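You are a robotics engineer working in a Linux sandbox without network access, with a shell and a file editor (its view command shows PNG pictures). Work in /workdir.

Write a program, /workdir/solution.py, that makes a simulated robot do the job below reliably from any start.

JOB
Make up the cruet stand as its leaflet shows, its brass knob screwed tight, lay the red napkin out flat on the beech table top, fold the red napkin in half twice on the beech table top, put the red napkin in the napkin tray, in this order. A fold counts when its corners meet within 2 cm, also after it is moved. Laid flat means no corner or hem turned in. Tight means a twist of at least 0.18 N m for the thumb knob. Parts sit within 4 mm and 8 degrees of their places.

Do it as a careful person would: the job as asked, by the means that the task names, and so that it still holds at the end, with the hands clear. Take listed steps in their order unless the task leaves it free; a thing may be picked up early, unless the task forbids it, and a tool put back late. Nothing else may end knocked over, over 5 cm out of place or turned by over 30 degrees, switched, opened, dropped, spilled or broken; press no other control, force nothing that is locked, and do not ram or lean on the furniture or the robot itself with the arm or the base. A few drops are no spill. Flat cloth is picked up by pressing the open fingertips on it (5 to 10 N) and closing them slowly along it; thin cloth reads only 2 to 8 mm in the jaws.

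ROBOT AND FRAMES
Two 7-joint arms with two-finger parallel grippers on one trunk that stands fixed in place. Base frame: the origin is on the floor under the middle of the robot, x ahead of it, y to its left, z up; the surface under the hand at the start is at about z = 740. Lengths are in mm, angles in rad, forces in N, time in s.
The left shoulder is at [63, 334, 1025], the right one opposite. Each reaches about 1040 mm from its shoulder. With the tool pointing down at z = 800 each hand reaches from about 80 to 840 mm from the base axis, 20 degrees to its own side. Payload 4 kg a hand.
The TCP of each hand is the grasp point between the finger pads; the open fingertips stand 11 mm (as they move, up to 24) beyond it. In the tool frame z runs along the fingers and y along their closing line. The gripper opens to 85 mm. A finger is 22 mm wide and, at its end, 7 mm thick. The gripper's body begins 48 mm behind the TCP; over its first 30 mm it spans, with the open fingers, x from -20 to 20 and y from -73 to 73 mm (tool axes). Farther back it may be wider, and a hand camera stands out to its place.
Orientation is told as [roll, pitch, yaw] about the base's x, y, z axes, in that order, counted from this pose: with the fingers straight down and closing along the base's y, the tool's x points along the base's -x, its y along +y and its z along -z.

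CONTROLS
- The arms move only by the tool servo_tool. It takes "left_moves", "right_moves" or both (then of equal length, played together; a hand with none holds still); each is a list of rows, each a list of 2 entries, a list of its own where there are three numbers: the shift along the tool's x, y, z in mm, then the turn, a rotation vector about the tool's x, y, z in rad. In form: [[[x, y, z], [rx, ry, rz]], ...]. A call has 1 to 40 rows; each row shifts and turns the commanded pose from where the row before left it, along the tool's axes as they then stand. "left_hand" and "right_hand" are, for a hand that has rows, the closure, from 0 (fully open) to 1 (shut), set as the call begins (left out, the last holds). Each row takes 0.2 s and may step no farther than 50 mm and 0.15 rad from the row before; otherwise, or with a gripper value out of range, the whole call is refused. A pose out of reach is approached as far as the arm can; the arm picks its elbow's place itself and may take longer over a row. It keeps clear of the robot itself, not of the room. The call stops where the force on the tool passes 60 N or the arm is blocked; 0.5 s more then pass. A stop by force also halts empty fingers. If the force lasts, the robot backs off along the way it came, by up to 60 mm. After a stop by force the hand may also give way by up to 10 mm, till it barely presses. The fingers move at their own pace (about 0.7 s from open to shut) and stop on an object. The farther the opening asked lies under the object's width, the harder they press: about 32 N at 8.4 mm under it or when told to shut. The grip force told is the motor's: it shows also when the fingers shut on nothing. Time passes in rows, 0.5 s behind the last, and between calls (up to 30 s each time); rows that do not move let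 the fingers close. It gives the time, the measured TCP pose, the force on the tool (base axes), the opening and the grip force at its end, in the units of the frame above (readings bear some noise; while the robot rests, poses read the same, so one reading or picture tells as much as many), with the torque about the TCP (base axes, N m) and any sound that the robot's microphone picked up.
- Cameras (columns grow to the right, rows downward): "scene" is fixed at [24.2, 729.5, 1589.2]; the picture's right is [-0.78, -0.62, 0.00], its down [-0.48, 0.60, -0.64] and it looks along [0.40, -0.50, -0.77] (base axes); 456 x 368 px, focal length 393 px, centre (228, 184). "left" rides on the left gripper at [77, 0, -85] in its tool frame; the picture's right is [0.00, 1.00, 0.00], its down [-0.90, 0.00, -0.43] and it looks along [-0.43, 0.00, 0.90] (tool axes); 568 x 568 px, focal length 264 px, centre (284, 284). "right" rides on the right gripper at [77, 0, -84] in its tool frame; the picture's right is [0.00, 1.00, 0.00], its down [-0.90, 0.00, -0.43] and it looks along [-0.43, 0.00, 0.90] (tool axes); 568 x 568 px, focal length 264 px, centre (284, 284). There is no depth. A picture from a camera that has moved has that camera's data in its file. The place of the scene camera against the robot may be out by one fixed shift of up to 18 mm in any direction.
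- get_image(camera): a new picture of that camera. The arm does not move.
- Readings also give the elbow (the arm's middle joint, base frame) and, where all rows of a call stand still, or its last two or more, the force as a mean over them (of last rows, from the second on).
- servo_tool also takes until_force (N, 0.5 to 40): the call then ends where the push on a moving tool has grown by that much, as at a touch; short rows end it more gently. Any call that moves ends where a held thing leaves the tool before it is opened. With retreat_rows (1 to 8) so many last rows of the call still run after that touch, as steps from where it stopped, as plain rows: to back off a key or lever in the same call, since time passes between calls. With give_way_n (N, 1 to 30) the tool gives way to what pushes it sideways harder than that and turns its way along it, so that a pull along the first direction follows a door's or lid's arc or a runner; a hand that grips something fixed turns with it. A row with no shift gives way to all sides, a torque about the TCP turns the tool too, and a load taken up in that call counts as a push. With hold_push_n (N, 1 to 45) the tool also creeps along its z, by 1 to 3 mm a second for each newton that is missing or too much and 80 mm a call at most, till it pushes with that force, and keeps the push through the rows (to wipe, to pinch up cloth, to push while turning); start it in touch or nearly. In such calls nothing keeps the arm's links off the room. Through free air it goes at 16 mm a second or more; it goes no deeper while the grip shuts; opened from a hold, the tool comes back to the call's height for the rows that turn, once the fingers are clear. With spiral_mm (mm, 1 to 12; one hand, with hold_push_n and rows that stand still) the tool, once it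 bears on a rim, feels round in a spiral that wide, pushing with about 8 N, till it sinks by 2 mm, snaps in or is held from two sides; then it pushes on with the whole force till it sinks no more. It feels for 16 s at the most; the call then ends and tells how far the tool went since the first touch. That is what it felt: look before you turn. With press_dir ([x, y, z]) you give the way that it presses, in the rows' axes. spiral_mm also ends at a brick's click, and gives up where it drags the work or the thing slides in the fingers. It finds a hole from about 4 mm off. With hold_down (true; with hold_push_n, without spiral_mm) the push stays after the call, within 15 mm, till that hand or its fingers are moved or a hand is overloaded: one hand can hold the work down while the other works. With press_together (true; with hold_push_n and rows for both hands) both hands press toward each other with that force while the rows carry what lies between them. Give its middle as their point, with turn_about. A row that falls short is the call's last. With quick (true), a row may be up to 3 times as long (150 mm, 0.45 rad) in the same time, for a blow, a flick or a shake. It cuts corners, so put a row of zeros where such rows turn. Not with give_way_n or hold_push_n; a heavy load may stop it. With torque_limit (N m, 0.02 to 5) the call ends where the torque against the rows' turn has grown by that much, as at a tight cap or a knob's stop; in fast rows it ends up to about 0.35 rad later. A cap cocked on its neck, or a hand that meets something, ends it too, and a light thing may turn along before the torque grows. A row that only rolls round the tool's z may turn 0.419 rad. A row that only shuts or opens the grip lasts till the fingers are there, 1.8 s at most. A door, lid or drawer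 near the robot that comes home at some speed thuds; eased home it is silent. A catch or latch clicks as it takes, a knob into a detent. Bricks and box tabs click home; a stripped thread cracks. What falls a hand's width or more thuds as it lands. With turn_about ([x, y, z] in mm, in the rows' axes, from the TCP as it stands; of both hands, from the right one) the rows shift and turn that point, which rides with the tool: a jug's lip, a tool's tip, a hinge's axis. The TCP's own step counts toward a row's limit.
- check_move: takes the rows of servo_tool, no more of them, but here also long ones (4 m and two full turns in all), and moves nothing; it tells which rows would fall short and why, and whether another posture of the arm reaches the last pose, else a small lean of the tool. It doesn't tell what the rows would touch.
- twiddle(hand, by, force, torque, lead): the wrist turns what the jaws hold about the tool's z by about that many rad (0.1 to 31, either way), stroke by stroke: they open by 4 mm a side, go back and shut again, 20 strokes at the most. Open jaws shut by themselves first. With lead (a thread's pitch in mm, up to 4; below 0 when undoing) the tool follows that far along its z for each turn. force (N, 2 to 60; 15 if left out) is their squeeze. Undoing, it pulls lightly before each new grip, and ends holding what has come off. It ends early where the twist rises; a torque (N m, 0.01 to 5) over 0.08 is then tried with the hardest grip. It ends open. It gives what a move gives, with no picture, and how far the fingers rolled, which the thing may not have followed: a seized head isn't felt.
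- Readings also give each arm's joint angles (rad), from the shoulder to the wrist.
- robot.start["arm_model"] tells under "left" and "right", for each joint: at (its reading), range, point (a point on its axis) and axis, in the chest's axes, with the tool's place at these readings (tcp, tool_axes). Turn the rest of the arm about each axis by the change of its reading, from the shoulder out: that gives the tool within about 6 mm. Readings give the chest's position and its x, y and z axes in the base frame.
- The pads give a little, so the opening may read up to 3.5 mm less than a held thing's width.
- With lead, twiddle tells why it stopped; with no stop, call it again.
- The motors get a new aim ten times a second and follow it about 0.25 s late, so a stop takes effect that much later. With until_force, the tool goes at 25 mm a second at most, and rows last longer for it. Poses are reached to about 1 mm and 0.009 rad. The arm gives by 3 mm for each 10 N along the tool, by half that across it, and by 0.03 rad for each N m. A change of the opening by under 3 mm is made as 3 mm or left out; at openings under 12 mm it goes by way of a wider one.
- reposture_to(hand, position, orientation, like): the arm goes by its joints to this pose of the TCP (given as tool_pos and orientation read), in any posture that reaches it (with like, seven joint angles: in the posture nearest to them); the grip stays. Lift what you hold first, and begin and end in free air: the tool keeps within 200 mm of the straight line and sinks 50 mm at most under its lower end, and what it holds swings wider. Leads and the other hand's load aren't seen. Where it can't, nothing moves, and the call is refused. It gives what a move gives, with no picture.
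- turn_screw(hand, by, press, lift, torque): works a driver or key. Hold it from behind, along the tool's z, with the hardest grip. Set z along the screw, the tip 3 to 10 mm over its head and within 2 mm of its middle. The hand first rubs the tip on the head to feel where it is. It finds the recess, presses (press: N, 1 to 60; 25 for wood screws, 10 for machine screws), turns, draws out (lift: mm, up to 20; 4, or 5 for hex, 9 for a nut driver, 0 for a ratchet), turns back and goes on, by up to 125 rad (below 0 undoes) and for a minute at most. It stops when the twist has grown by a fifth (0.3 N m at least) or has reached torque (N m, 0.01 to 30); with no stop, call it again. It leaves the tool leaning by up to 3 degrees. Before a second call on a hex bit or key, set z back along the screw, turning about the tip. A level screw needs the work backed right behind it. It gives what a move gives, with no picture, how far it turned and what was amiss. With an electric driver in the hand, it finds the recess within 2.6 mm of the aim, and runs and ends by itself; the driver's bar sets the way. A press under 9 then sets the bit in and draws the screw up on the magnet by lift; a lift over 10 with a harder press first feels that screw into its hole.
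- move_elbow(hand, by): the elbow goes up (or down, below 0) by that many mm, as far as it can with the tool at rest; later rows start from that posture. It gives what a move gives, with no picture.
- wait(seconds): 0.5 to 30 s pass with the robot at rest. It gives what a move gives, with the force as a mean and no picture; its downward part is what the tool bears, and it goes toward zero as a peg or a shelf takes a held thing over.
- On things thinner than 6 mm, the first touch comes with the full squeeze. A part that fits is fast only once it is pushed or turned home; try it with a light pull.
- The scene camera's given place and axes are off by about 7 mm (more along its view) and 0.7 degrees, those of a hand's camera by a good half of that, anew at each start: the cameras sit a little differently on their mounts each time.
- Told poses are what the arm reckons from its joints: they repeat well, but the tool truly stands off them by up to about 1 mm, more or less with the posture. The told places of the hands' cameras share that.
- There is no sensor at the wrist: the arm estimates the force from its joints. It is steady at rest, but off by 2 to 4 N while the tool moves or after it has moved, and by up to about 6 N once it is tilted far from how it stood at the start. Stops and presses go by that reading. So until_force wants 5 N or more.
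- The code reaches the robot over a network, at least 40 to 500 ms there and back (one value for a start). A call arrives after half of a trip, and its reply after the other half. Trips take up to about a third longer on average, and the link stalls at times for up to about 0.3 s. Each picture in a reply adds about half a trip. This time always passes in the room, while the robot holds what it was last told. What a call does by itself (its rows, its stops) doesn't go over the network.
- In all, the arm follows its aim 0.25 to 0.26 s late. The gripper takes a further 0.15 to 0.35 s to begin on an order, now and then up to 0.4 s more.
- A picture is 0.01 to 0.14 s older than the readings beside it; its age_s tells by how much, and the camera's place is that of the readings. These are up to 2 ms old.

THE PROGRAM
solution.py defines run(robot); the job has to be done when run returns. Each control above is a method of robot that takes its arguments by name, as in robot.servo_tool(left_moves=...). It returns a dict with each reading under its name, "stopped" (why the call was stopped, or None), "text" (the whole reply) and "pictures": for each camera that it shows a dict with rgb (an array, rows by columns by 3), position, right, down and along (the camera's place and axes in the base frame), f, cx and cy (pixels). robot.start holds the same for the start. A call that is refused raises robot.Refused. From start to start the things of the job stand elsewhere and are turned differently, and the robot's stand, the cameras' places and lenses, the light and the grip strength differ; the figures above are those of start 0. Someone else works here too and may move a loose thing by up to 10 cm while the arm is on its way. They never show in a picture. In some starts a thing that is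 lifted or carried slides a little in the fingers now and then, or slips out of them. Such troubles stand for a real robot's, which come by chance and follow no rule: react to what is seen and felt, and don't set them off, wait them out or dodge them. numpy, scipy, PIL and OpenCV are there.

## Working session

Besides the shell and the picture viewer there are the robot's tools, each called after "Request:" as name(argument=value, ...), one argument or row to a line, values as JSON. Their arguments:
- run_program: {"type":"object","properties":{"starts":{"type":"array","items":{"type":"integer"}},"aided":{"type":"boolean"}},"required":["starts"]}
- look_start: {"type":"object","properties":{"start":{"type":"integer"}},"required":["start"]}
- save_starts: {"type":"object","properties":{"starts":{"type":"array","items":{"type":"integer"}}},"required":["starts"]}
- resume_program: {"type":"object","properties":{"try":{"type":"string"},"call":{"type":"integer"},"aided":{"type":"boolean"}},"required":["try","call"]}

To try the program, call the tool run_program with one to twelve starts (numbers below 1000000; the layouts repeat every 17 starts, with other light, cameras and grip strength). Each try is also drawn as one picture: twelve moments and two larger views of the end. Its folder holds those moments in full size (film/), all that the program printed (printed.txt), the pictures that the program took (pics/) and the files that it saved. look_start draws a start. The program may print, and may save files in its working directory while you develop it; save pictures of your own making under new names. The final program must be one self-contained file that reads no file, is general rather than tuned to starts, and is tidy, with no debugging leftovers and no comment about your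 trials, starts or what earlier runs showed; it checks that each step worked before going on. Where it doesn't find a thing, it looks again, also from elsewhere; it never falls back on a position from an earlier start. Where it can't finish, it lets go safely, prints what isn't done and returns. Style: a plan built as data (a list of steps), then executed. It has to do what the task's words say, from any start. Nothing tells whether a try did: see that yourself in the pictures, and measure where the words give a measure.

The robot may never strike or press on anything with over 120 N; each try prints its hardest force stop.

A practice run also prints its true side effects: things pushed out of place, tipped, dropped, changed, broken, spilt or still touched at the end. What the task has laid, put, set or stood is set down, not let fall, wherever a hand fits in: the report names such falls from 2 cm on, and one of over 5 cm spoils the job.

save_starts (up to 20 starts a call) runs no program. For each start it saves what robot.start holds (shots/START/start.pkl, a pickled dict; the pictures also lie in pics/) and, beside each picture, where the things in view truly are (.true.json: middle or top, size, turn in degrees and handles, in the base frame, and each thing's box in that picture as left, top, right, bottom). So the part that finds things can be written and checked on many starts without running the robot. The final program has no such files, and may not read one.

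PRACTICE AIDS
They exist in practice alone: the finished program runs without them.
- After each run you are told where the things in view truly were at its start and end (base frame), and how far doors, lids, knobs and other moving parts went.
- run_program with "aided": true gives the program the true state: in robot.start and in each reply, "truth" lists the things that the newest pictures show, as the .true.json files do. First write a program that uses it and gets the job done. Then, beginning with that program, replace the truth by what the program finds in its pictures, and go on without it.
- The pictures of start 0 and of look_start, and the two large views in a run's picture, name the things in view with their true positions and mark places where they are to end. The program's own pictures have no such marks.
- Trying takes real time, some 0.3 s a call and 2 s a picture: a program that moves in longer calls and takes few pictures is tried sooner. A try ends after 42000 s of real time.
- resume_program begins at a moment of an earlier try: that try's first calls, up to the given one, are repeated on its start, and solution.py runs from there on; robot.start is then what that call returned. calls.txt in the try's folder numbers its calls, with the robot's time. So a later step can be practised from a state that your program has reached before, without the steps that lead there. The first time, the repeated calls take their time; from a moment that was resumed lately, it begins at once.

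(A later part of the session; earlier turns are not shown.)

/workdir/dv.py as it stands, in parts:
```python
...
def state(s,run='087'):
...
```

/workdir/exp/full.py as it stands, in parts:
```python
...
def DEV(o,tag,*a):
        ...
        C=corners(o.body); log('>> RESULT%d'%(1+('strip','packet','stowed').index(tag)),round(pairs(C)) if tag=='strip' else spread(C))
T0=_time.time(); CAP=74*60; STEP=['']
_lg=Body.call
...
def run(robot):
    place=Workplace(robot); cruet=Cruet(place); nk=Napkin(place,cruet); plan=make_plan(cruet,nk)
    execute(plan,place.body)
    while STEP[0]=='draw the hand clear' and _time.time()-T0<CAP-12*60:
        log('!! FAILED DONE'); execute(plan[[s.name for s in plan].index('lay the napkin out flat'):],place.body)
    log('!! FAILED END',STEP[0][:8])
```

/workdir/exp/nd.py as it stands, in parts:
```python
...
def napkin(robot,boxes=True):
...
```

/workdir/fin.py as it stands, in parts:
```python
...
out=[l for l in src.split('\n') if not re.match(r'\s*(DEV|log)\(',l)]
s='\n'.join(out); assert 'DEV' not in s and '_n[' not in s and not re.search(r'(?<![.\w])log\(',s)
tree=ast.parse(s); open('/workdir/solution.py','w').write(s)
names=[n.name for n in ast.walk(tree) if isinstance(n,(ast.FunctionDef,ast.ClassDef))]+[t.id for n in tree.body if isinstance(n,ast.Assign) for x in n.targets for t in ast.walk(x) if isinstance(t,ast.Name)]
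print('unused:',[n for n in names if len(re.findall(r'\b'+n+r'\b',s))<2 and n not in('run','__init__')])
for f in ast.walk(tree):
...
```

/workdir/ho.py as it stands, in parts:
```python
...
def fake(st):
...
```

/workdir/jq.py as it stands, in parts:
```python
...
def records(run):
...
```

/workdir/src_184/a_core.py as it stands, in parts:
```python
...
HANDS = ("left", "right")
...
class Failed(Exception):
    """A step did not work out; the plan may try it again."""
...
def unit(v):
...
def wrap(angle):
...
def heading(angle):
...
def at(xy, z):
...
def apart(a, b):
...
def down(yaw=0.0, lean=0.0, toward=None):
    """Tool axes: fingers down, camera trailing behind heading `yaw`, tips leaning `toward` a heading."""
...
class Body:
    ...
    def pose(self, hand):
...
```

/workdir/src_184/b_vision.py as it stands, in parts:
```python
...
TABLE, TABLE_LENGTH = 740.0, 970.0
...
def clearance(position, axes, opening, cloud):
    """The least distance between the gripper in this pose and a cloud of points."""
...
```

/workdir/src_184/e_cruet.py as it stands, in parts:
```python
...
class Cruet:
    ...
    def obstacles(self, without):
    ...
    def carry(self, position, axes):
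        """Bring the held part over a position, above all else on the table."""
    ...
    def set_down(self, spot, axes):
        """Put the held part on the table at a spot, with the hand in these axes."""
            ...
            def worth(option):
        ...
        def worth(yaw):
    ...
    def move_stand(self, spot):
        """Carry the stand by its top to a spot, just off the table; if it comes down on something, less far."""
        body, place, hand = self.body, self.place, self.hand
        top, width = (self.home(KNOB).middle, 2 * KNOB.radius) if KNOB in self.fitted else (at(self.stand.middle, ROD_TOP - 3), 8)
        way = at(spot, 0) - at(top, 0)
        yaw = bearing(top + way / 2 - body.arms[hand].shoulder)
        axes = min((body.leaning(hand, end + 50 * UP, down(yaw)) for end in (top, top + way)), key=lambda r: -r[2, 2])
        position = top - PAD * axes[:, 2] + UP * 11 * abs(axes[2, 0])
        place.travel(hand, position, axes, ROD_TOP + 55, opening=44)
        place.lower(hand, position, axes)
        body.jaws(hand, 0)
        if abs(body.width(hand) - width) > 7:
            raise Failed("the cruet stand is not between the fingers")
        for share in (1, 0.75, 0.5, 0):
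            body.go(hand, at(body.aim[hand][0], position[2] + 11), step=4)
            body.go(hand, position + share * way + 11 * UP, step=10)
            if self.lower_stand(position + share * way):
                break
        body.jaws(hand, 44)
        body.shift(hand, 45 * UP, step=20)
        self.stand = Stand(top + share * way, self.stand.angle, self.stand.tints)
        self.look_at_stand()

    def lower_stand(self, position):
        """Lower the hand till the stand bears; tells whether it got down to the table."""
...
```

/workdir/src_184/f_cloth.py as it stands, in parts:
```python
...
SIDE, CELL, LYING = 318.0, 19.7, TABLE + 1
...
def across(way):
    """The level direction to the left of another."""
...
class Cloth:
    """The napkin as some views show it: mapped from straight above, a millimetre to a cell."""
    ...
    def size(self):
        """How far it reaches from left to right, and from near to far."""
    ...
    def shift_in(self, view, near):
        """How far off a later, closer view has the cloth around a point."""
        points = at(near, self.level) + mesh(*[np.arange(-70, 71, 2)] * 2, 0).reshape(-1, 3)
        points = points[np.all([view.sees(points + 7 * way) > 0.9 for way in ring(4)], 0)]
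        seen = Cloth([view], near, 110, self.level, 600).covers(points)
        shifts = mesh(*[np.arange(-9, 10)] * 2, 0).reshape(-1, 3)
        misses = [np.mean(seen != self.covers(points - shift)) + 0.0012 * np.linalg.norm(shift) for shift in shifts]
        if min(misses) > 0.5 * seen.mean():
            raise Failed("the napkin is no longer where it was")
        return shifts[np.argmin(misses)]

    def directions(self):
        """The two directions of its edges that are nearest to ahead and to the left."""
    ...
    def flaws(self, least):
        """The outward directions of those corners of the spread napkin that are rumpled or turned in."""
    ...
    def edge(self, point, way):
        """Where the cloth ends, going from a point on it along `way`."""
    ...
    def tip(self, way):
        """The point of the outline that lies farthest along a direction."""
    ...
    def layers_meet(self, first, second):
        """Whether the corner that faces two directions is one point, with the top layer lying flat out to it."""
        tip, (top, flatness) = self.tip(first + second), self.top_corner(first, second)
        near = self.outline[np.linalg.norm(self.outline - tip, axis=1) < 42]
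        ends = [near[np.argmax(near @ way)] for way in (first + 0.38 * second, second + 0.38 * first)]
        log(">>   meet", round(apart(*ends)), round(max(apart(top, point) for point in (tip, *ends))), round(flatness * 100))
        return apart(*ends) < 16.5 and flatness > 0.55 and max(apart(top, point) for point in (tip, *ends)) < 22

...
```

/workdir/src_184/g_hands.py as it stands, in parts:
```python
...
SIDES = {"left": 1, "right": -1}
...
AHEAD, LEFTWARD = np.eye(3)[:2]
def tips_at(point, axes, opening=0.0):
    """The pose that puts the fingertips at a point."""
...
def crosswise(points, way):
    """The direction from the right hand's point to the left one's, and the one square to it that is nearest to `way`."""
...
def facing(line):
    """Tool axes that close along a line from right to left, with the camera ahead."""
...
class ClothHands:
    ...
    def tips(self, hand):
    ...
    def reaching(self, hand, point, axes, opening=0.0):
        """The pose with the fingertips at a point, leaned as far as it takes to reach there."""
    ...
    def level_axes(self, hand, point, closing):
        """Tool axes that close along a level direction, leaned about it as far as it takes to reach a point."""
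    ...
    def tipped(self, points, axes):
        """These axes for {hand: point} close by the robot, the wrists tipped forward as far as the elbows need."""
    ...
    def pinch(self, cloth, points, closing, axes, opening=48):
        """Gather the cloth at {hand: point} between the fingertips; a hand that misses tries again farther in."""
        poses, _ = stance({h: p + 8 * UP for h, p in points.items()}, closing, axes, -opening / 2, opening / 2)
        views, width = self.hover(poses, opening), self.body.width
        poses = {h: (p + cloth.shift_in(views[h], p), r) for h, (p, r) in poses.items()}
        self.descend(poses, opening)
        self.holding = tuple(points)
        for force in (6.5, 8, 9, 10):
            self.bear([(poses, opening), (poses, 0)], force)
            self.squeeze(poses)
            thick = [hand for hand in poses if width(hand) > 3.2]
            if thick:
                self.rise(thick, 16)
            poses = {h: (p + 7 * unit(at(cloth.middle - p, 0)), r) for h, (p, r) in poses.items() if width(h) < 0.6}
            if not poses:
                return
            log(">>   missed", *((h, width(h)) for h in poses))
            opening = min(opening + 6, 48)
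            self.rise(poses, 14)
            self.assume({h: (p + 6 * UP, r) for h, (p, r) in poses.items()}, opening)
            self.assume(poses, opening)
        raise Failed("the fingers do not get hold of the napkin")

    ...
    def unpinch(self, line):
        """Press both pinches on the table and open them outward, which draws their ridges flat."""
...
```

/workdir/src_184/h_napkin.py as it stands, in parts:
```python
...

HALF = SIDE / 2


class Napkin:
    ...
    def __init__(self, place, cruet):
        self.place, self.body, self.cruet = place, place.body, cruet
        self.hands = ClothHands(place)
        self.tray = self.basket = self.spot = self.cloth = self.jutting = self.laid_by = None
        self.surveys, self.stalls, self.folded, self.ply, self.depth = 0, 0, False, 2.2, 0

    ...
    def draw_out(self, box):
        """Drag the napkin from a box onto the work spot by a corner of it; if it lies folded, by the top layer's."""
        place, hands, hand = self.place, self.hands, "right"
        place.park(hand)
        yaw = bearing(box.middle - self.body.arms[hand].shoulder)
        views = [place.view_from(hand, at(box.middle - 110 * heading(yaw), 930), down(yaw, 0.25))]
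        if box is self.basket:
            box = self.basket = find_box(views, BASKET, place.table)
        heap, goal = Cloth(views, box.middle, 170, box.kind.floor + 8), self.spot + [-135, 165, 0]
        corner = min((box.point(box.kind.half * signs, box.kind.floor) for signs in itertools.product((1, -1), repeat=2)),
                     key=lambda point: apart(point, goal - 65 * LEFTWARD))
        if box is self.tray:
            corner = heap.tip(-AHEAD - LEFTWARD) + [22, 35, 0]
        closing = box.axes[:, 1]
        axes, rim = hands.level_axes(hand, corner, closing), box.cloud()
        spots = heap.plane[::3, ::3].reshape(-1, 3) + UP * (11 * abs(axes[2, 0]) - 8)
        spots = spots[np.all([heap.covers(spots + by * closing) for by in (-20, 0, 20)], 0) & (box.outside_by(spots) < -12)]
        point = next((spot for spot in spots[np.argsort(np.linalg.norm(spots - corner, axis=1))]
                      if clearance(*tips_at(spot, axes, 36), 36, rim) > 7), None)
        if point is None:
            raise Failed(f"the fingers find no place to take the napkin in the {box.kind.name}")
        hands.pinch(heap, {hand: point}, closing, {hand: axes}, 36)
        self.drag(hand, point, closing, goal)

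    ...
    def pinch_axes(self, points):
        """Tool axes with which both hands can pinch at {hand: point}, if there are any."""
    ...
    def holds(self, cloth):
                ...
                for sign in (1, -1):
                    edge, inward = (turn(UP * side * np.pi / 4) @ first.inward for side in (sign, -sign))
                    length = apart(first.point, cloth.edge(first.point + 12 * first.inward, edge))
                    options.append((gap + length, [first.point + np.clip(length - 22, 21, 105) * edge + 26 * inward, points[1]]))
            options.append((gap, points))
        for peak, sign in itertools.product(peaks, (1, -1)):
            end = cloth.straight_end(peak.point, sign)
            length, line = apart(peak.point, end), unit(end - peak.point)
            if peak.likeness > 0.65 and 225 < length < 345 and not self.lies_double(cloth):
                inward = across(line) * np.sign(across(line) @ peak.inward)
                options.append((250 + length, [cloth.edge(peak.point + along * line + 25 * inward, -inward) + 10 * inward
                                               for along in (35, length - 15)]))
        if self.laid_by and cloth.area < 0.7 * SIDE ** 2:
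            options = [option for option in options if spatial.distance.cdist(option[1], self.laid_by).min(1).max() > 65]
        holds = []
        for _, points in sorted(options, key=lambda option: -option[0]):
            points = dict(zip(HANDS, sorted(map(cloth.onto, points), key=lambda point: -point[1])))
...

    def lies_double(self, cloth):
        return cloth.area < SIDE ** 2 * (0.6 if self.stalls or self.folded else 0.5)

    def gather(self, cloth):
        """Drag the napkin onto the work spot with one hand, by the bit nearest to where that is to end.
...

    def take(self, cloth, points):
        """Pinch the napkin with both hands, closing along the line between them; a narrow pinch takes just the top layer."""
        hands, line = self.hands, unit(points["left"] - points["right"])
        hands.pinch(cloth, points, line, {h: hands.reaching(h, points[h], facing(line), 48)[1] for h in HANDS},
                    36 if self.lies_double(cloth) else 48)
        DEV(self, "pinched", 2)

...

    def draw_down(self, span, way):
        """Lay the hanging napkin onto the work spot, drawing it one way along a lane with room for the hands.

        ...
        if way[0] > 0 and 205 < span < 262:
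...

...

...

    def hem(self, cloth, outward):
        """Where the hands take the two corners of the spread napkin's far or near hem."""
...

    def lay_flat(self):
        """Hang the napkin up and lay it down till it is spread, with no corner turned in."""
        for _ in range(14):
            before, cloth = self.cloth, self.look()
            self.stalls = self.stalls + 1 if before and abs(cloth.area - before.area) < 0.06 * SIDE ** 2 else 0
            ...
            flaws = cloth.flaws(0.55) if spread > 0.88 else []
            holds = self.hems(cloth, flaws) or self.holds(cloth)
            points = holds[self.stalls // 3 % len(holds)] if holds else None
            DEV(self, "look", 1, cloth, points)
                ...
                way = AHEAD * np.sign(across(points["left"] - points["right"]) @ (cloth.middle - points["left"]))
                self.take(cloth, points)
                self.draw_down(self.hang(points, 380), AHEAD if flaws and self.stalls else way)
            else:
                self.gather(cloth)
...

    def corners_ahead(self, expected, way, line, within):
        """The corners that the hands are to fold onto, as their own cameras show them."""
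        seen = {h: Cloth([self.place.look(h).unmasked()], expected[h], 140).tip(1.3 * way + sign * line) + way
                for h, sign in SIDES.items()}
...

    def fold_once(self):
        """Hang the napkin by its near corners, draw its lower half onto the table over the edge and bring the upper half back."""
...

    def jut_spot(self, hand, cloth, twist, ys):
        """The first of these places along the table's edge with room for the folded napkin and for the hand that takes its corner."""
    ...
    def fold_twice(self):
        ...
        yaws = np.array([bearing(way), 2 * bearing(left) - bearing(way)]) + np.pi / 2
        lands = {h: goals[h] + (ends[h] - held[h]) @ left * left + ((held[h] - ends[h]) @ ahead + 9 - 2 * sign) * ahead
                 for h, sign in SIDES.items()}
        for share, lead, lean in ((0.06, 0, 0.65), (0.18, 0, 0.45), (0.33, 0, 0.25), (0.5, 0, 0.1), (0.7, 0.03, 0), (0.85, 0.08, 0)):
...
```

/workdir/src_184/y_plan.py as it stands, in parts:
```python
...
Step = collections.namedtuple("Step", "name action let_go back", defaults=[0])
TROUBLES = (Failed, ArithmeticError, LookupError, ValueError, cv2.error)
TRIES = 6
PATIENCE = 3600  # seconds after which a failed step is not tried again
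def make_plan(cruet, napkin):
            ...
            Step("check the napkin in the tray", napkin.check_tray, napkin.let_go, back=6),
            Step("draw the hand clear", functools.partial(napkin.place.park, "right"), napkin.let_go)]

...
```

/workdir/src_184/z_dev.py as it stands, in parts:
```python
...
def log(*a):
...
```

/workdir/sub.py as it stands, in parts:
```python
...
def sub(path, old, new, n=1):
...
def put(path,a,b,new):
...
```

```bash
cd /workdir && cat > /tmp/p.py <<'EOF'
exec(open('/workdir/sub.py').read())
H='/workdir/src/h_napkin.py'; E='/workdir/src/e_cruet.py'; G='/workdir/src/g_hands.py'; F='/workdir/src/f_cloth.py'; Y='/workdir/src/y_plan.py'
# 1
sub(E,'''just off the table; if it comes down on something, less far."""''','''just off the table; if it comes down on something, less far.

        If it does so even where it stood, it hangs lower in the fingers than it did."""''')
sub(E,'for share in (1, 0.75, 0.5, 0):','for share in (1, 0.75, 0.5, 0) * 3:')
sub(E,'''            if self.lower_stand(position + share * way):
                break
''','''            if self.lower_stand(position + share * way):
                break
            if not share:
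                position = at(position, body.pose(hand)[0][2])
''')
# 2
put(H,'    def draw_down(self, span, way):','    def hem(self, cloth','''    def lanes(self, span, way):
        """The lanes along which the hanging napkin can be drawn one way onto the work spot, each with its worth.

        Hung by two corners and drawn ahead, it goes over the table's edge, which combs its lower corners out."""
        if way[0] > 0 and 205 < span < 262:
            start = at([self.place.table.front - 32, self.spot[1]], LYING)
            end = self.spot[0] + 145 - start[0]
            profile = (0, 320), (0, 190), (90, 160), (200, 115), (end - 70, 60), (end, 10)
        else:
            hang = np.interp(span, [240, 340], [SIDE - 25, 235])
            start = np.maximum(self.spot - way * (hang - 90), [305, -np.inf, 0])
            profile = (0, hang + 30), (0, hang - 3), (70, hang - 38), (0.52 * hang, 0.58 * hang), (hang - 30, 60), (hang + 55, 10)
        cloud = self.obstacles()
        for shift, width in itertools.product(np.arange(-90, 91, 15), (span, *np.arange(span - 40, 170, -40)[:3])):
            stops = [(start + along * way + shift * LEFTWARD, height) for along, height in profile]
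            room = min(clearance(*tips_at(at(middle + sign * (width + 52) / 2 * LEFTWARD, TABLE + height), down(np.pi), 52), 52, cloud)
                       for middle, height in stops[3:] for sign in (1, -1))
            yield Lane(min(room, 20) - 0.02 * abs(shift - max(span / 2 - 130, 0)) - 0.1 * (span - width), room, way, width, stops)

    def draw_down(self, span, way):
        """Lay the hanging napkin onto the work spot, drawing it this way or, if the hands have no room there, the other."""
        lanes = list(self.lanes(span, way))
        if all(lane.room < 3 for lane in lanes):
            lanes += self.lanes(span, -way)
        lane = max(lanes, key=lambda lane: (min(lane.room, 3), lane.worth))
        log(">>   lane", round(lane.room), lane.way @ way, round(span - lane.width))
        for middle, height in lane.stops[:-1]:
            self.hands.carry(middle, LEFTWARD, lane.width, height)
        self.hands.set_down(lane.stops[-1][0], lane.way, lane.width, (-18, -17, -14, -4, 0))
        self.laid_by = [at(self.hands.tips(hand), LYING) for hand in HANDS]

''')
sub(H,'HALF = SIDE / 2\n','HALF = SIDE / 2\nLane = collections.namedtuple("Lane", "worth room way width stops")\n')
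# 4
sub(H,'''        if box is self.tray:
            corner = heap.tip(-AHEAD - LEFTWARD) + [22, 35, 0]
        closing = box.axes[:, 1]
        axes, rim = hands.level_axes(hand, corner, closing), box.cloud()
''','''        closing, rim = box.axes[:, 1], box.cloud()
        axes = hands.level_axes(hand, corner, closing)
        if box is self.tray:
            corner, closing = heap.tip(-AHEAD - LEFTWARD) + [22, 35, 0], across(heading(wrap(4 * box.angle) / 4))
            axes = hands.tipped({hand: corner}, {hand: facing(closing)})[hand]
''')
# 5
put(H,'    def take(self, cloth, points):','        DEV(self, "pinched", 2)','''    def take(self, cloth, points, opening=48):
        """Pinch the napkin with both hands, closing along the line between them; a narrow pinch takes just the top layer."""
        hands, line = self.hands, unit(points["left"] - points["right"])
        hands.pinch(cloth, points, line, {h: hands.reaching(h, points[h], facing(line), 48)[1] for h in HANDS}, opening)
''')
sub(H,'''    def lies_double(self, cloth):
        return cloth.area < SIDE ** 2 * (0.6 if self.stalls or self.folded else 0.5)

''','')
sub(H,'and not self.lies_double(cloth):','and cloth.area > SIDE ** 2 * (0.6 if self.stalls or self.folded else 0.5):')
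sub(H,'''        for _ in range(14):
            before, cloth''','''        layered = self.folded
        for _ in range(14):
            before, cloth''')
sub(H,'''            holds = self.hems(cloth, flaws) or self.holds(cloth)
''','''            hems = self.hems(cloth, flaws)
            holds = hems or self.holds(cloth)
''')
sub(H,'''                self.take(cloth, points)
                self.draw_down(self.hang(points, 380), AHEAD if flaws and self.stalls else way)
''','''                self.take(cloth, points, 36 if spread < 0.6 and (layered or hems or self.stalls) else 48)
                self.draw_down(self.hang(points, 380), AHEAD if flaws and self.stalls else way)
                layered = False
''')
sub(G,'if width(h) < 0.6}','if width(h) < 1}')
# 6
sub(F,'min(misses) > 0.5 * seen.mean()','min(misses) > 0.9 * seen.mean()')
# 7
put(H,'    def hem(self, cloth','    def lay_flat','''    def hem(self, cloth, outward, line):
        """Where the hands take the two corners of one hem of the spread napkin, the left hand farther along a line."""
        corners = {hand: cloth.corner(outward, sign * line) for hand, sign in SIDES.items()}
        line, outward = crosswise(corners, outward)
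        return {h: cloth.edge(corners[h] - 35 * sign * line - 25 * outward, outward) - 10 * outward for h, sign in SIDES.items()}

    def hems(self, cloth, flaws):
        """The hems to lift the napkin by: if it is spread, the sound one first; if it lies as a strip, the open one."""
        (ahead, left), (length, depth), sides = cloth.directions(), cloth.size(), []
        if cloth.area > 0.88 * SIDE ** 2:
            sides = sorted(((-ahead, left), (ahead, left), (left, -ahead), (-left, ahead)),
                           key=lambda side: sum(side[0] @ flaw > 0 for flaw in flaws))
        elif length > 270 and depth < 210 and cloth.area > 0.77 * length * depth:
            sides = [(ahead * np.sign(ahead @ (cloth.middle - self.laid_by[0])) if self.laid_by else -ahead, left)]
        return [hem for hem in (self.hem(cloth, *side) for side in sides) if self.pinch_axes(hem)]

''')
# 8
put(H,'    def fold_once(self):','    def jut_spot','''    def hang_by_corners(self):
        """Hang the spread napkin up by its near corners; tells the hands' distance."""
        ahead, left = self.cloth.directions()
        points = self.hem(self.cloth, -ahead, left)
        self.take(self.cloth, points)
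        if not all(1.4 < self.body.width(hand) < 2.7 for hand in HANDS):
            self.hands.unpinch(crosswise(points, ahead)[0])
            raise Failed("the fingers did not take the corners cleanly")
        span = self.hang(points, 270)
        if not 213 - 3 * min(self.retakes, 3) < span < 231:
            self.retakes += 1
            self.draw_down(span, -AHEAD)
            raise Failed("the fingers took too much or too little of the corners")
        self.retakes, self.ply = 0, max(map(self.body.width, HANDS))
        return span

    def lay_lower_half(self, span):
        """Draw the hanging napkin's lower half onto the table over the edge, anew if it pleats; tells where its corners lie."""
        hands, front = self.hands, self.place.table.front
        hem = at([front + 36, max(self.tray.cloud()[:, 1].max() + 185, np.interp(front, [250, 400], [90, 30]))], LYING)
        for tries in range(3):
            if tries:
                hands.carry(hem + 45 * AHEAD, LEFTWARD, span, 335)
            for along, height in ((-68, 320), (-68, 215), (20, 170), (80, 135), (166, 135), (117, 115), (60, 64)):
                hands.carry(hem + along * AHEAD, LEFTWARD, span, height, 20 if height > 120 else 15)
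            goals = self.corners_ahead({hand: hem + sign * HALF * LEFTWARD for hand, sign in SIDES.items()}, 40)
            if apart(*goals.values()) > 299:
                break
        return goals

    def fold_once(self):
        """Hang the napkin up, lay its lower half on the table and bring the upper corners down onto the lower ones."""
        span = self.hang_by_corners()
        self.folded, self.laid_by = True, None
        goals = self.lay_lower_half(span)
        for within, back, height in ((0, 20, 45), (15, 12, 38)):
            goals = self.corners_ahead(goals, within) if within else goals
            ends = {h: goals[h] + 15 * crosswise(goals, AHEAD)[1] - 46 * sign * LEFTWARD for h, sign in SIDES.items()}
            line, way = crosswise(ends, -AHEAD)
            self.hands.carry(sum(ends.values()) / 2 - back * way, line, span, height, 15)
        self.hands.set_down(sum(ends.values()) / 2, way, min(span, apart(*ends.values())), (12, 5, 0, 0, 0))

''')
sub(H,'def corners_ahead(self, expected, way, line, within):','def corners_ahead(self, expected, within):')
sub(H,'.tip(1.3 * way + sign * line) + way','.tip(sign * LEFTWARD - 1.3 * AHEAD) - AHEAD')
# 9
sub(H,'''goals[h] + (ends[h] - held[h]) @ left * left + ((held[h] - ends[h]) @ ahead + 9 - 2 * sign) * ahead
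                 for h, sign in SIDES.items()}''','''goals[h] + ((ends[h] - held[h]) @ left - 2) * left + ((held[h] - ends[h]) @ ahead + 5) * ahead for h in HANDS}''')
sub(F,'for point in (tip, *ends)) < 22','for point in (tip, *ends)) < 19.5')
# 3
sub(Y,'''            Step("draw the hand clear", functools.partial(napkin.place.park, "right"), napkin.let_go)]''','''            Step("draw the right hand clear", functools.partial(napkin.place.park, "right"), napkin.let_go),
            Step("check the cruet stand again", cruet.check, cruet.let_go),
            Step("draw the left hand clear", functools.partial(cruet.place.park, "left"), cruet.let_go)]''')
sub(Y,'TRIES = 6','TRIES = 12')
sub('/workdir/exp/full.py',"'draw the hand clear'","'draw the left hand clear'")
EOF
python3 /tmp/p.py && python3 fin.py && diff -r src_184 src | grep -c '^[<>]'; cat t7.py; sed -n 1,60p src/e_cruet.py; grep -n "def look_at_stand" -A32 src/e_cruet.py
```

```text
unused: []
undefined: set() lines 2584 widest 142
154
import re,glob,ast,numpy as np,sys
for run in sys.argv[1:]:
  O={'packet':[],'stowed':[]}
  for f in sorted(sum((glob.glob(f'/workdir/runs/{r}_*/log.txt') for r in run.split(',')),[])):
    ids=None
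    for l in open(f):
        if m:=re.match(r'>>   pulled +#\d+ (\[\[.*?\]\])',l):
            C=np.array(eval(m[1])); o=np.argsort(C[:,2]); B=sorted(o[:2],key=lambda i:C[i,1]); T=sorted(o[2:],key=lambda i:C[i,1]); ids=[B[0],T[0],T[1],B[1]]
        elif (m:=re.match(r'>> (packet|stowed) call.*order (\d+) (\[.*?\]) (\[\[.*\]\])',l)) and ids:
            C=np.zeros((4,3)); C[[int(c) for c in m[2][1:]]]=eval(m[4]); C=C[ids][:,:2]
            if np.ptp(C,axis=0).max()<33: O[m[1]].append(C-C.mean(0))
  for k,v in O.items(): v=np.array(v); print(run,k,len(v),'RB RT LT LB mean',v.mean(0).round().astype(int).tolist(),'sd',v.std(0).round().astype(int).tolist())


# ---------------------------------------------------------------- making up the cruet stand

PAD = 12.0
YAWS = np.radians(np.arange(0, 360, 7.5))
TIP_LEAN = np.radians(62)
THREAD_LEAD = 1.5
KNOB_TORQUES = (0.3, 0.3, 0.3, 0.24, 0.24, 0.22, 0.22)


class Cruet:
    """The left hand's work on the cruet stand."""

    hand = "left"

    def __init__(self, place):
        self.place, self.body = place, place.body
        self.stand, self.board, self.held = None, np.zeros((0, 3)), None
        self.loose, self.fitted, self.mirages, self.surveys = {}, [], [], 0

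    # ---- looking

    def survey(self):
        """Look over the left half of the table from four sides, each time from a little elsewhere."""
        place, eye = self.place, self.place.eyes[self.hand]
        aside = 45 * heading(2.4 * self.surveys) * min(self.surveys, 1)
        self.surveys += 1
        place.park("right")
        views = [place.view_from(self.hand, aside + [x, y, 1090], down(0, lean))
                 for x, y, lean in ((420, 470, 0), (420, 110, 0), (610, 110, 0.2), (610, 470, 0.2))]
        if self.stand is None:
            calibrate(eye, views)
            stand = find_stand(views)
            place.table = Table(views, stand)
            close = [place.view_from(self.hand, at(stand.middle - 20 * heading(yaw), 930), down(yaw))
                     for yaw in (0, 2.1, -2.1)]
            stand = read_wells(close, find_stand(close[-1:]))
            unmoved = [view for view in views + close if fit_stand([view], stand)[1] > 60]
            self.stand = refine_mount(eye, stand, views, unmoved)
        else:
            self.stand = find_stand(views, self.stand)
        self.loose = {}
        for shape in SHAPES:
            part = None if shape in self.fitted else self.search(views, shape)
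            if part:
                self.loose[shape] = part
        if POST in self.loose and self.loose[POST].foot[2] > BOARD_TOP - 4:
            self.board = fit_board(views, self.loose[POST])

    def search(self, views, shape, near=None):
        """Find a loose part on the table, else on the stand."""
        def allowed(points):
            fine = self.place.table.may_bear(points) & ((self.stand.outside_by(points) < 4) == on_stand)
            if near is not None:
                fine &= np.linalg.norm((points - near)[..., :2], axis=-1) < 140
            others = [part for part in self.loose.values() if part.shape is not shape] + self.fitted_parts()
            for other in others + [part for part in self.mirages if part.shape is shape]:
                for share in (-0.3, 0, 0.3):
                    along = other.middle + other.axis * share * other.shape.height
108:    def look_at_stand(self):
109-        views = self.views_around(self.stand.middle - [25, 0, 0], 950)
110-        try:
111-            self.stand = find_stand(views, self.stand)
112-        except Failed:
113-            self.survey()
114-            views = self.views_around(self.stand.middle - [25, 0, 0], 950)
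115-            self.stand = find_stand(views, self.stand)
116-        return views
117-
118-    def tell_wells_apart(self, views):
119-        """The stand may have turned along with the knob, so see anew which well is which."""
120-        def agreement(stand):
121-            return sum(Part(shape, stand.seat(tint) + UP * shape.height / 2).shows_in(views) if shape in self.fitted
122-                       else mean_tint(views, tint, stand.seat(tint) + 7 * ring(12)).mean() for shape, tint in BOTTLES.items())
123-
124-        stands = [Stand(self.stand.middle, self.stand.angle + quarter * np.pi / 2, self.stand.tints) for quarter in range(4)]
125-        log(">>   wells", [round(agreement(stand), 1) for stand in stands])
126-        self.stand = max(stands, key=agreement)
127-
128-    def is_home(self, views, shape):
129-        """Whether a part shows in its place, in all views or in the one where the post hides it least."""
130-        home = self.home(shape)
131-
132-        def shows(some):
133-            part = fit_outline(some, home, np.eye(3), [1, 1, 3, FIXED, FIXED], (5, 3, 2))
134-            log("   home", shape.name, len(some), part.score, part.shows_in(some), part.middle - home.middle)
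135-            return part.score + 0.4 * part.shows_in(some) > 0.48 and np.linalg.norm(part.middle - home.middle) < 5
136-
137-        behind = unit(at(home.middle - self.stand.middle, 0))
138-        return shows(views) or shape in BOTTLES and shows([min(views, key=lambda v: unit(at(home.middle - v.camera()[0], 0)) @ behind)])
139-
140-    # ---- choosing poses
```

```bash
cd /workdir && sed -i 's/CAP=74\*60/CAP=64*60/; s/CAP-12\*60/CAP-8*60/' exp/full.py && S=0 ./mk.sh exp/dv2.py exp/full.py && sed -i 's/^            goals = self.corners_ahead({hand: hem/            DEV(self, "pulled", 2)\n&/' src/h_napkin.py && S=0 ./mk.sh exp/dv2.py exp/full.py && cat /tmp/h.py ho.py; ls runs | tail -3
```

```text
exec(open('/workdir/ho.py').read().split('def one')[0])
ims=[]
for run in ('183_start171','183_start186','183_start185','183_start164'):
    d='/workdir/runs/'+run; E,st=state(int(run.split('start')[1]),run[:3]); nk=fake(st); L={}; pos={}; laid=None
    import ast
    for l in open(d+'/log.txt'):
        if l[0]=='#':
            for m in re.finditer(r' ([LR])\d+ (\[.*?\])',l): pos[m[1]]=at(ast.literal_eval(m[2]),LYING)
        elif l.startswith('>>   unpinched') or l.startswith('>>   laid'): laid=[pos['L']+[0,26,0],pos['R']-[0,26,0]]
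        elif m:=re.match(r'>> look call (\d+)',l): L[int(m[1])]=laid; laid=None
    for v in (view(r,E) for r in records(run) if r['n'] in L):
        if L[v.n] and 0.3<v.open<0.7:
            cl=Cloth([v],nk.spot,480); nk.laid_by=None if v.n in (1033,447) else L[v.n]; h=nk.hems(cl,[]) or nk.holds(cl)
            c=nk.spot+[30,0,0]; im=rect(v,c,260,220); uv=lambda k:(int(110+(c[1]-k[1])*110/260),int(110+(c[0]-k[0])*110/260))
            for k in (h[0].values() if h else ()): cv2.drawMarker(im,uv(k),(0,255,0),0,10,2)
            for i,k in enumerate(v.C): cv2.putText(im,str(i),uv(k),0,.45,(0,255,255),1)
            ims.append(im)
print(len(ims)); sheet([cv2.resize(i,(170,170),interpolation=cv2.INTER_AREA) for i in ims[10:26]],8)
exec(open('/workdir/dv.py').read())
import sys,types
def log(*a): pass
st0=pickle.load(open('/workdir/shots/0/start.pkl','rb'))
def fake(st):
    w=Workplace(types.SimpleNamespace(start=st0)); w.table=Table.__new__(Table); w.table.__dict__.update(st['table'])
    c=Cruet(w); c.stand=Stand(*st['stand']); c.board=st['board']; c.fitted=list(SHAPES)
    nk=Napkin(w,c); nk.tray,nk.basket=[Box(k,*a) for k,a in zip((TRAY,BASKET),st['boxes'])]; nk.spot=st['spot']; return nk
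def one(d):
    ims=[]; run=d.split('/')[-1]
    try: E,st=state(int(run.split('start')[1]),run[:3])
    except Exception: return ims
    nk=fake(st); ns=[int(x) for x in re.findall(r'>> look call (\d+)',open(d+'/log.txt').read())]
    for v in (view(r,E) for r in records(run) if r['n'] in ns):
        if v.n in ns and v.open and 0.36<v.open<0.88:
            try: cl=Cloth([v],nk.spot,480)
            except Failed: continue
            h=nk.holds(cl); se=Cloth.straight_end; Cloth.straight_end=lambda s,p,k:p+[1,0,0]; h0=nk.holds(cl); Cloth.straight_end=se
            if h and (not h0 or max(apart(h[0][k],h0[0][k]) for k in HANDS)>1):
                c=nk.spot+[30,0,0]; im=rect(v,c,260,250); uv=lambda k:(int(125+(c[1]-k[1])*125/260),int(125+(c[0]-k[0])*125/260))
                for k in h[0].values(): cv2.drawMarker(im,uv(k),(0,255,0),0,10,2)
                for k in (h0[0].values() if h0 else ()): cv2.drawMarker(im,uv(k),(0,0,255),1,10,2)
                for i,k in enumerate(v.C): cv2.putText(im,str(i),uv(k),0,.45,(0,255,255),1)
                ims.append(im)
    return ims
if __name__=='__main__':
    import multiprocessing as mp
    ims=sum(map(one,sorted(sum((glob.glob(f'/workdir/runs/{r}_*') for r in sys.argv[1:]),[]))),[]); print(len(ims)); sheet(ims[:24],6)
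184_start195
184_start196
184_start198
```

```bash
cd /workdir && cat > /tmp/h2.py <<'EOF'
exec(open('/workdir/ho.py').read().split('def one')[0])
from unittest import mock
import time
def log(*a): print(*a)
def DEV(*a): pass
ims=[]
for run in ('184_start192','184_start188'):
    d='/workdir/runs/'+run; E,st=state(int(run.split('start')[1]),run[:3]); nk=fake(st)
    ns=[int(x) for x in re.findall(r'>> look call (\d+)',open(d+'/log.txt').read())]
    nk.hands.carry=lambda *a,**k: print('  carry',*[np.round(x,2) for x in a]); nk.hands.set_down=lambda *a: print('  down',*[np.round(x,2) for x in a])
    for span,w in ((222,1),(330,-1),(160,1)):
        t=time.time(); nk.hands.carry=lambda *a,**k:None; nk.draw_down(span,w*AHEAD); print(time.time()-t)
    for v in (view(r,E) for r in records(run) if r['n'] in ns):
        if v.open and v.open>0.86:
            cl=Cloth([v],nk.spot,480); fl=cl.flaws(0.55); h=nk.hems(cl,fl)
            print(v.n,v.open,len(fl),len(h),[p.round()[:2].tolist() for p in h[0].values()] if h else None); nk.cloth=cl
nk.hands.carry=lambda *a,**k: print('  carry',*[np.round(x,2) for x in a])
nk.take=lambda *a:None; nk.hang=lambda *a:222; nk.body.width=lambda h:2.; nk.corners_ahead=lambda e,w:{'left':e['left']+[3,-4,0],'right':e['right']+[-3,4,0]} if w>20 else e
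nk.fold_once()
EOF
timeout 100 python3 /tmp/h2.py
```

```text
>>   lane 28 1.0 0
  down [625.  90. 741.] [1. 0. 0.] 222 [-18 -17 -14  -4   0]
0.13312292098999023
>>   lane 37 1.0 0
  down [335. 120. 741.] [-1. -0. -0.] 330 [-18 -17 -14  -4   0]
0.27111291885375977
>>   lane 57 1.0 0
  down [653.  90. 741.] [1. 0. 0.] 160 [-18 -17 -14  -4   0]
0.06801939010620117
435 0.94 2 3 [[338.0, 214.0], [337.0, 2.0]]
516 0.87 2 0 None
551 0.91 2 3 [[339.0, 203.0], [338.0, -9.0]]
672 0.96 0 3 [[331.0, 209.0], [325.0, -34.0]]
780 1.0 1 1 [[623.0, 218.0], [627.0, -18.0]]
921 0.94 3 1 [[620.0, 170.0], [626.0, -41.0]]
958 0.97 1 1 [[623.0, 198.0], [618.0, -49.0]]
1060 0.97 1 1 [[619.0, 195.0], [619.0, -56.0]]
1159 0.96 0 3 [[333.0, 232.0], [331.0, -12.0]]
>>   lane 25 -1.0 0
  down [385.  50. 741.] [-1. -0. -0.] 222 [-18 -17 -14  -4   0]
0.268383264541626
>>   lane 22 1.0 40
  down [385.  80. 741.] [-1. -0. -0.] 290 [-18 -17 -14  -4   0]
0.27237415313720703
>>   lane 26 -1.0 0
  down [385.  20. 741.] [-1. -0. -0.] 160 [-18 -17 -14  -4   0]
0.1507244110107422
534 0.92 4 0 None
576 0.95 1 1 [[374.0, 159.0], [385.0, -70.0]]
770 0.97 0 0 NoneTraceback (most recent call last):
  File "/tmp/h2.py", line 19, in <module>
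    nk.fold_once()
    ~~~~~~~~~~~~^^
  File "<string>", line 2355, in fold_once
  File "<string>", line 2331, in hang_by_corners
AttributeError: 'Napkin' object has no attribute 'retakes'
```

```bash
cd /workdir && cat > /tmp/p.py <<'EOF'
exec(open('/workdir/sub.py').read())
H='/workdir/src/h_napkin.py'
sub(H,"self.surveys, self.stalls, self.folded, self.ply, self.depth = 0, 0, False, 2.2, 0","self.surveys = self.stalls = self.retakes = self.depth = 0\n        self.folded, self.ply = False, 2.2")
sub(H,"(left, -ahead), (-left, ahead)),","(left, -ahead), (left, ahead), (-left, ahead)),")
EOF
python3 /tmp/p.py; S=0 ./mk.sh exp/dv2.py exp/full.py; timeout 100 python3 /tmp/h2.py | tail -29
```

```text
551 0.91 2 4 [[605.0, 230.0], [359.0, 229.0]]
672 0.96 0 4 [[331.0, 209.0], [325.0, -34.0]]
780 1.0 1 1 [[623.0, 218.0], [627.0, -18.0]]
921 0.94 3 1 [[620.0, 170.0], [626.0, -41.0]]
958 0.97 1 1 [[623.0, 198.0], [618.0, -49.0]]
1060 0.97 1 1 [[619.0, 195.0], [619.0, -56.0]]
1159 0.96 0 4 [[333.0, 232.0], [331.0, -12.0]]
>>   lane 25 -1.0 0
  down [385.  50. 741.] [-1. -0. -0.] 222 [-18 -17 -14  -4   0]
0.2808265686035156
>>   lane 22 1.0 40
  down [385.  80. 741.] [-1. -0. -0.] 290 [-18 -17 -14  -4   0]
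0.27306604385375977
>>   lane 26 -1.0 0
  down [385.  20. 741.] [-1. -0. -0.] 160 [-18 -17 -14  -4   0]
0.14426159858703613
534 0.92 4 0 None
576 0.95 1 1 [[374.0, 159.0], [385.0, -70.0]]
770 0.97 0 0 None
  carry [318.  50. 741.] [0. 1. 0.] 222 320 20
  carry [318.  50. 741.] [0. 1. 0.] 222 215 20
  carry [406.  50. 741.] [0. 1. 0.] 222 170 20
  carry [466.  50. 741.] [0. 1. 0.] 222 135 20
  carry [552.  50. 741.] [0. 1. 0.] 222 135 20
  carry [503.  50. 741.] [0. 1. 0.] 222 115 15
  carry [446.  50. 741.] [0. 1. 0.] 222 64 15
  carry [420.99  49.16 741.  ] [0.03 1.   0.  ] 222 45 15
  carry [412.99  49.38 741.  ] [0.03 1.   0.  ] 222 38 15
  down [401.    49.71 741.  ] [-1.    0.03  0.  ] 218.08 [12  5  0  0  0]
```

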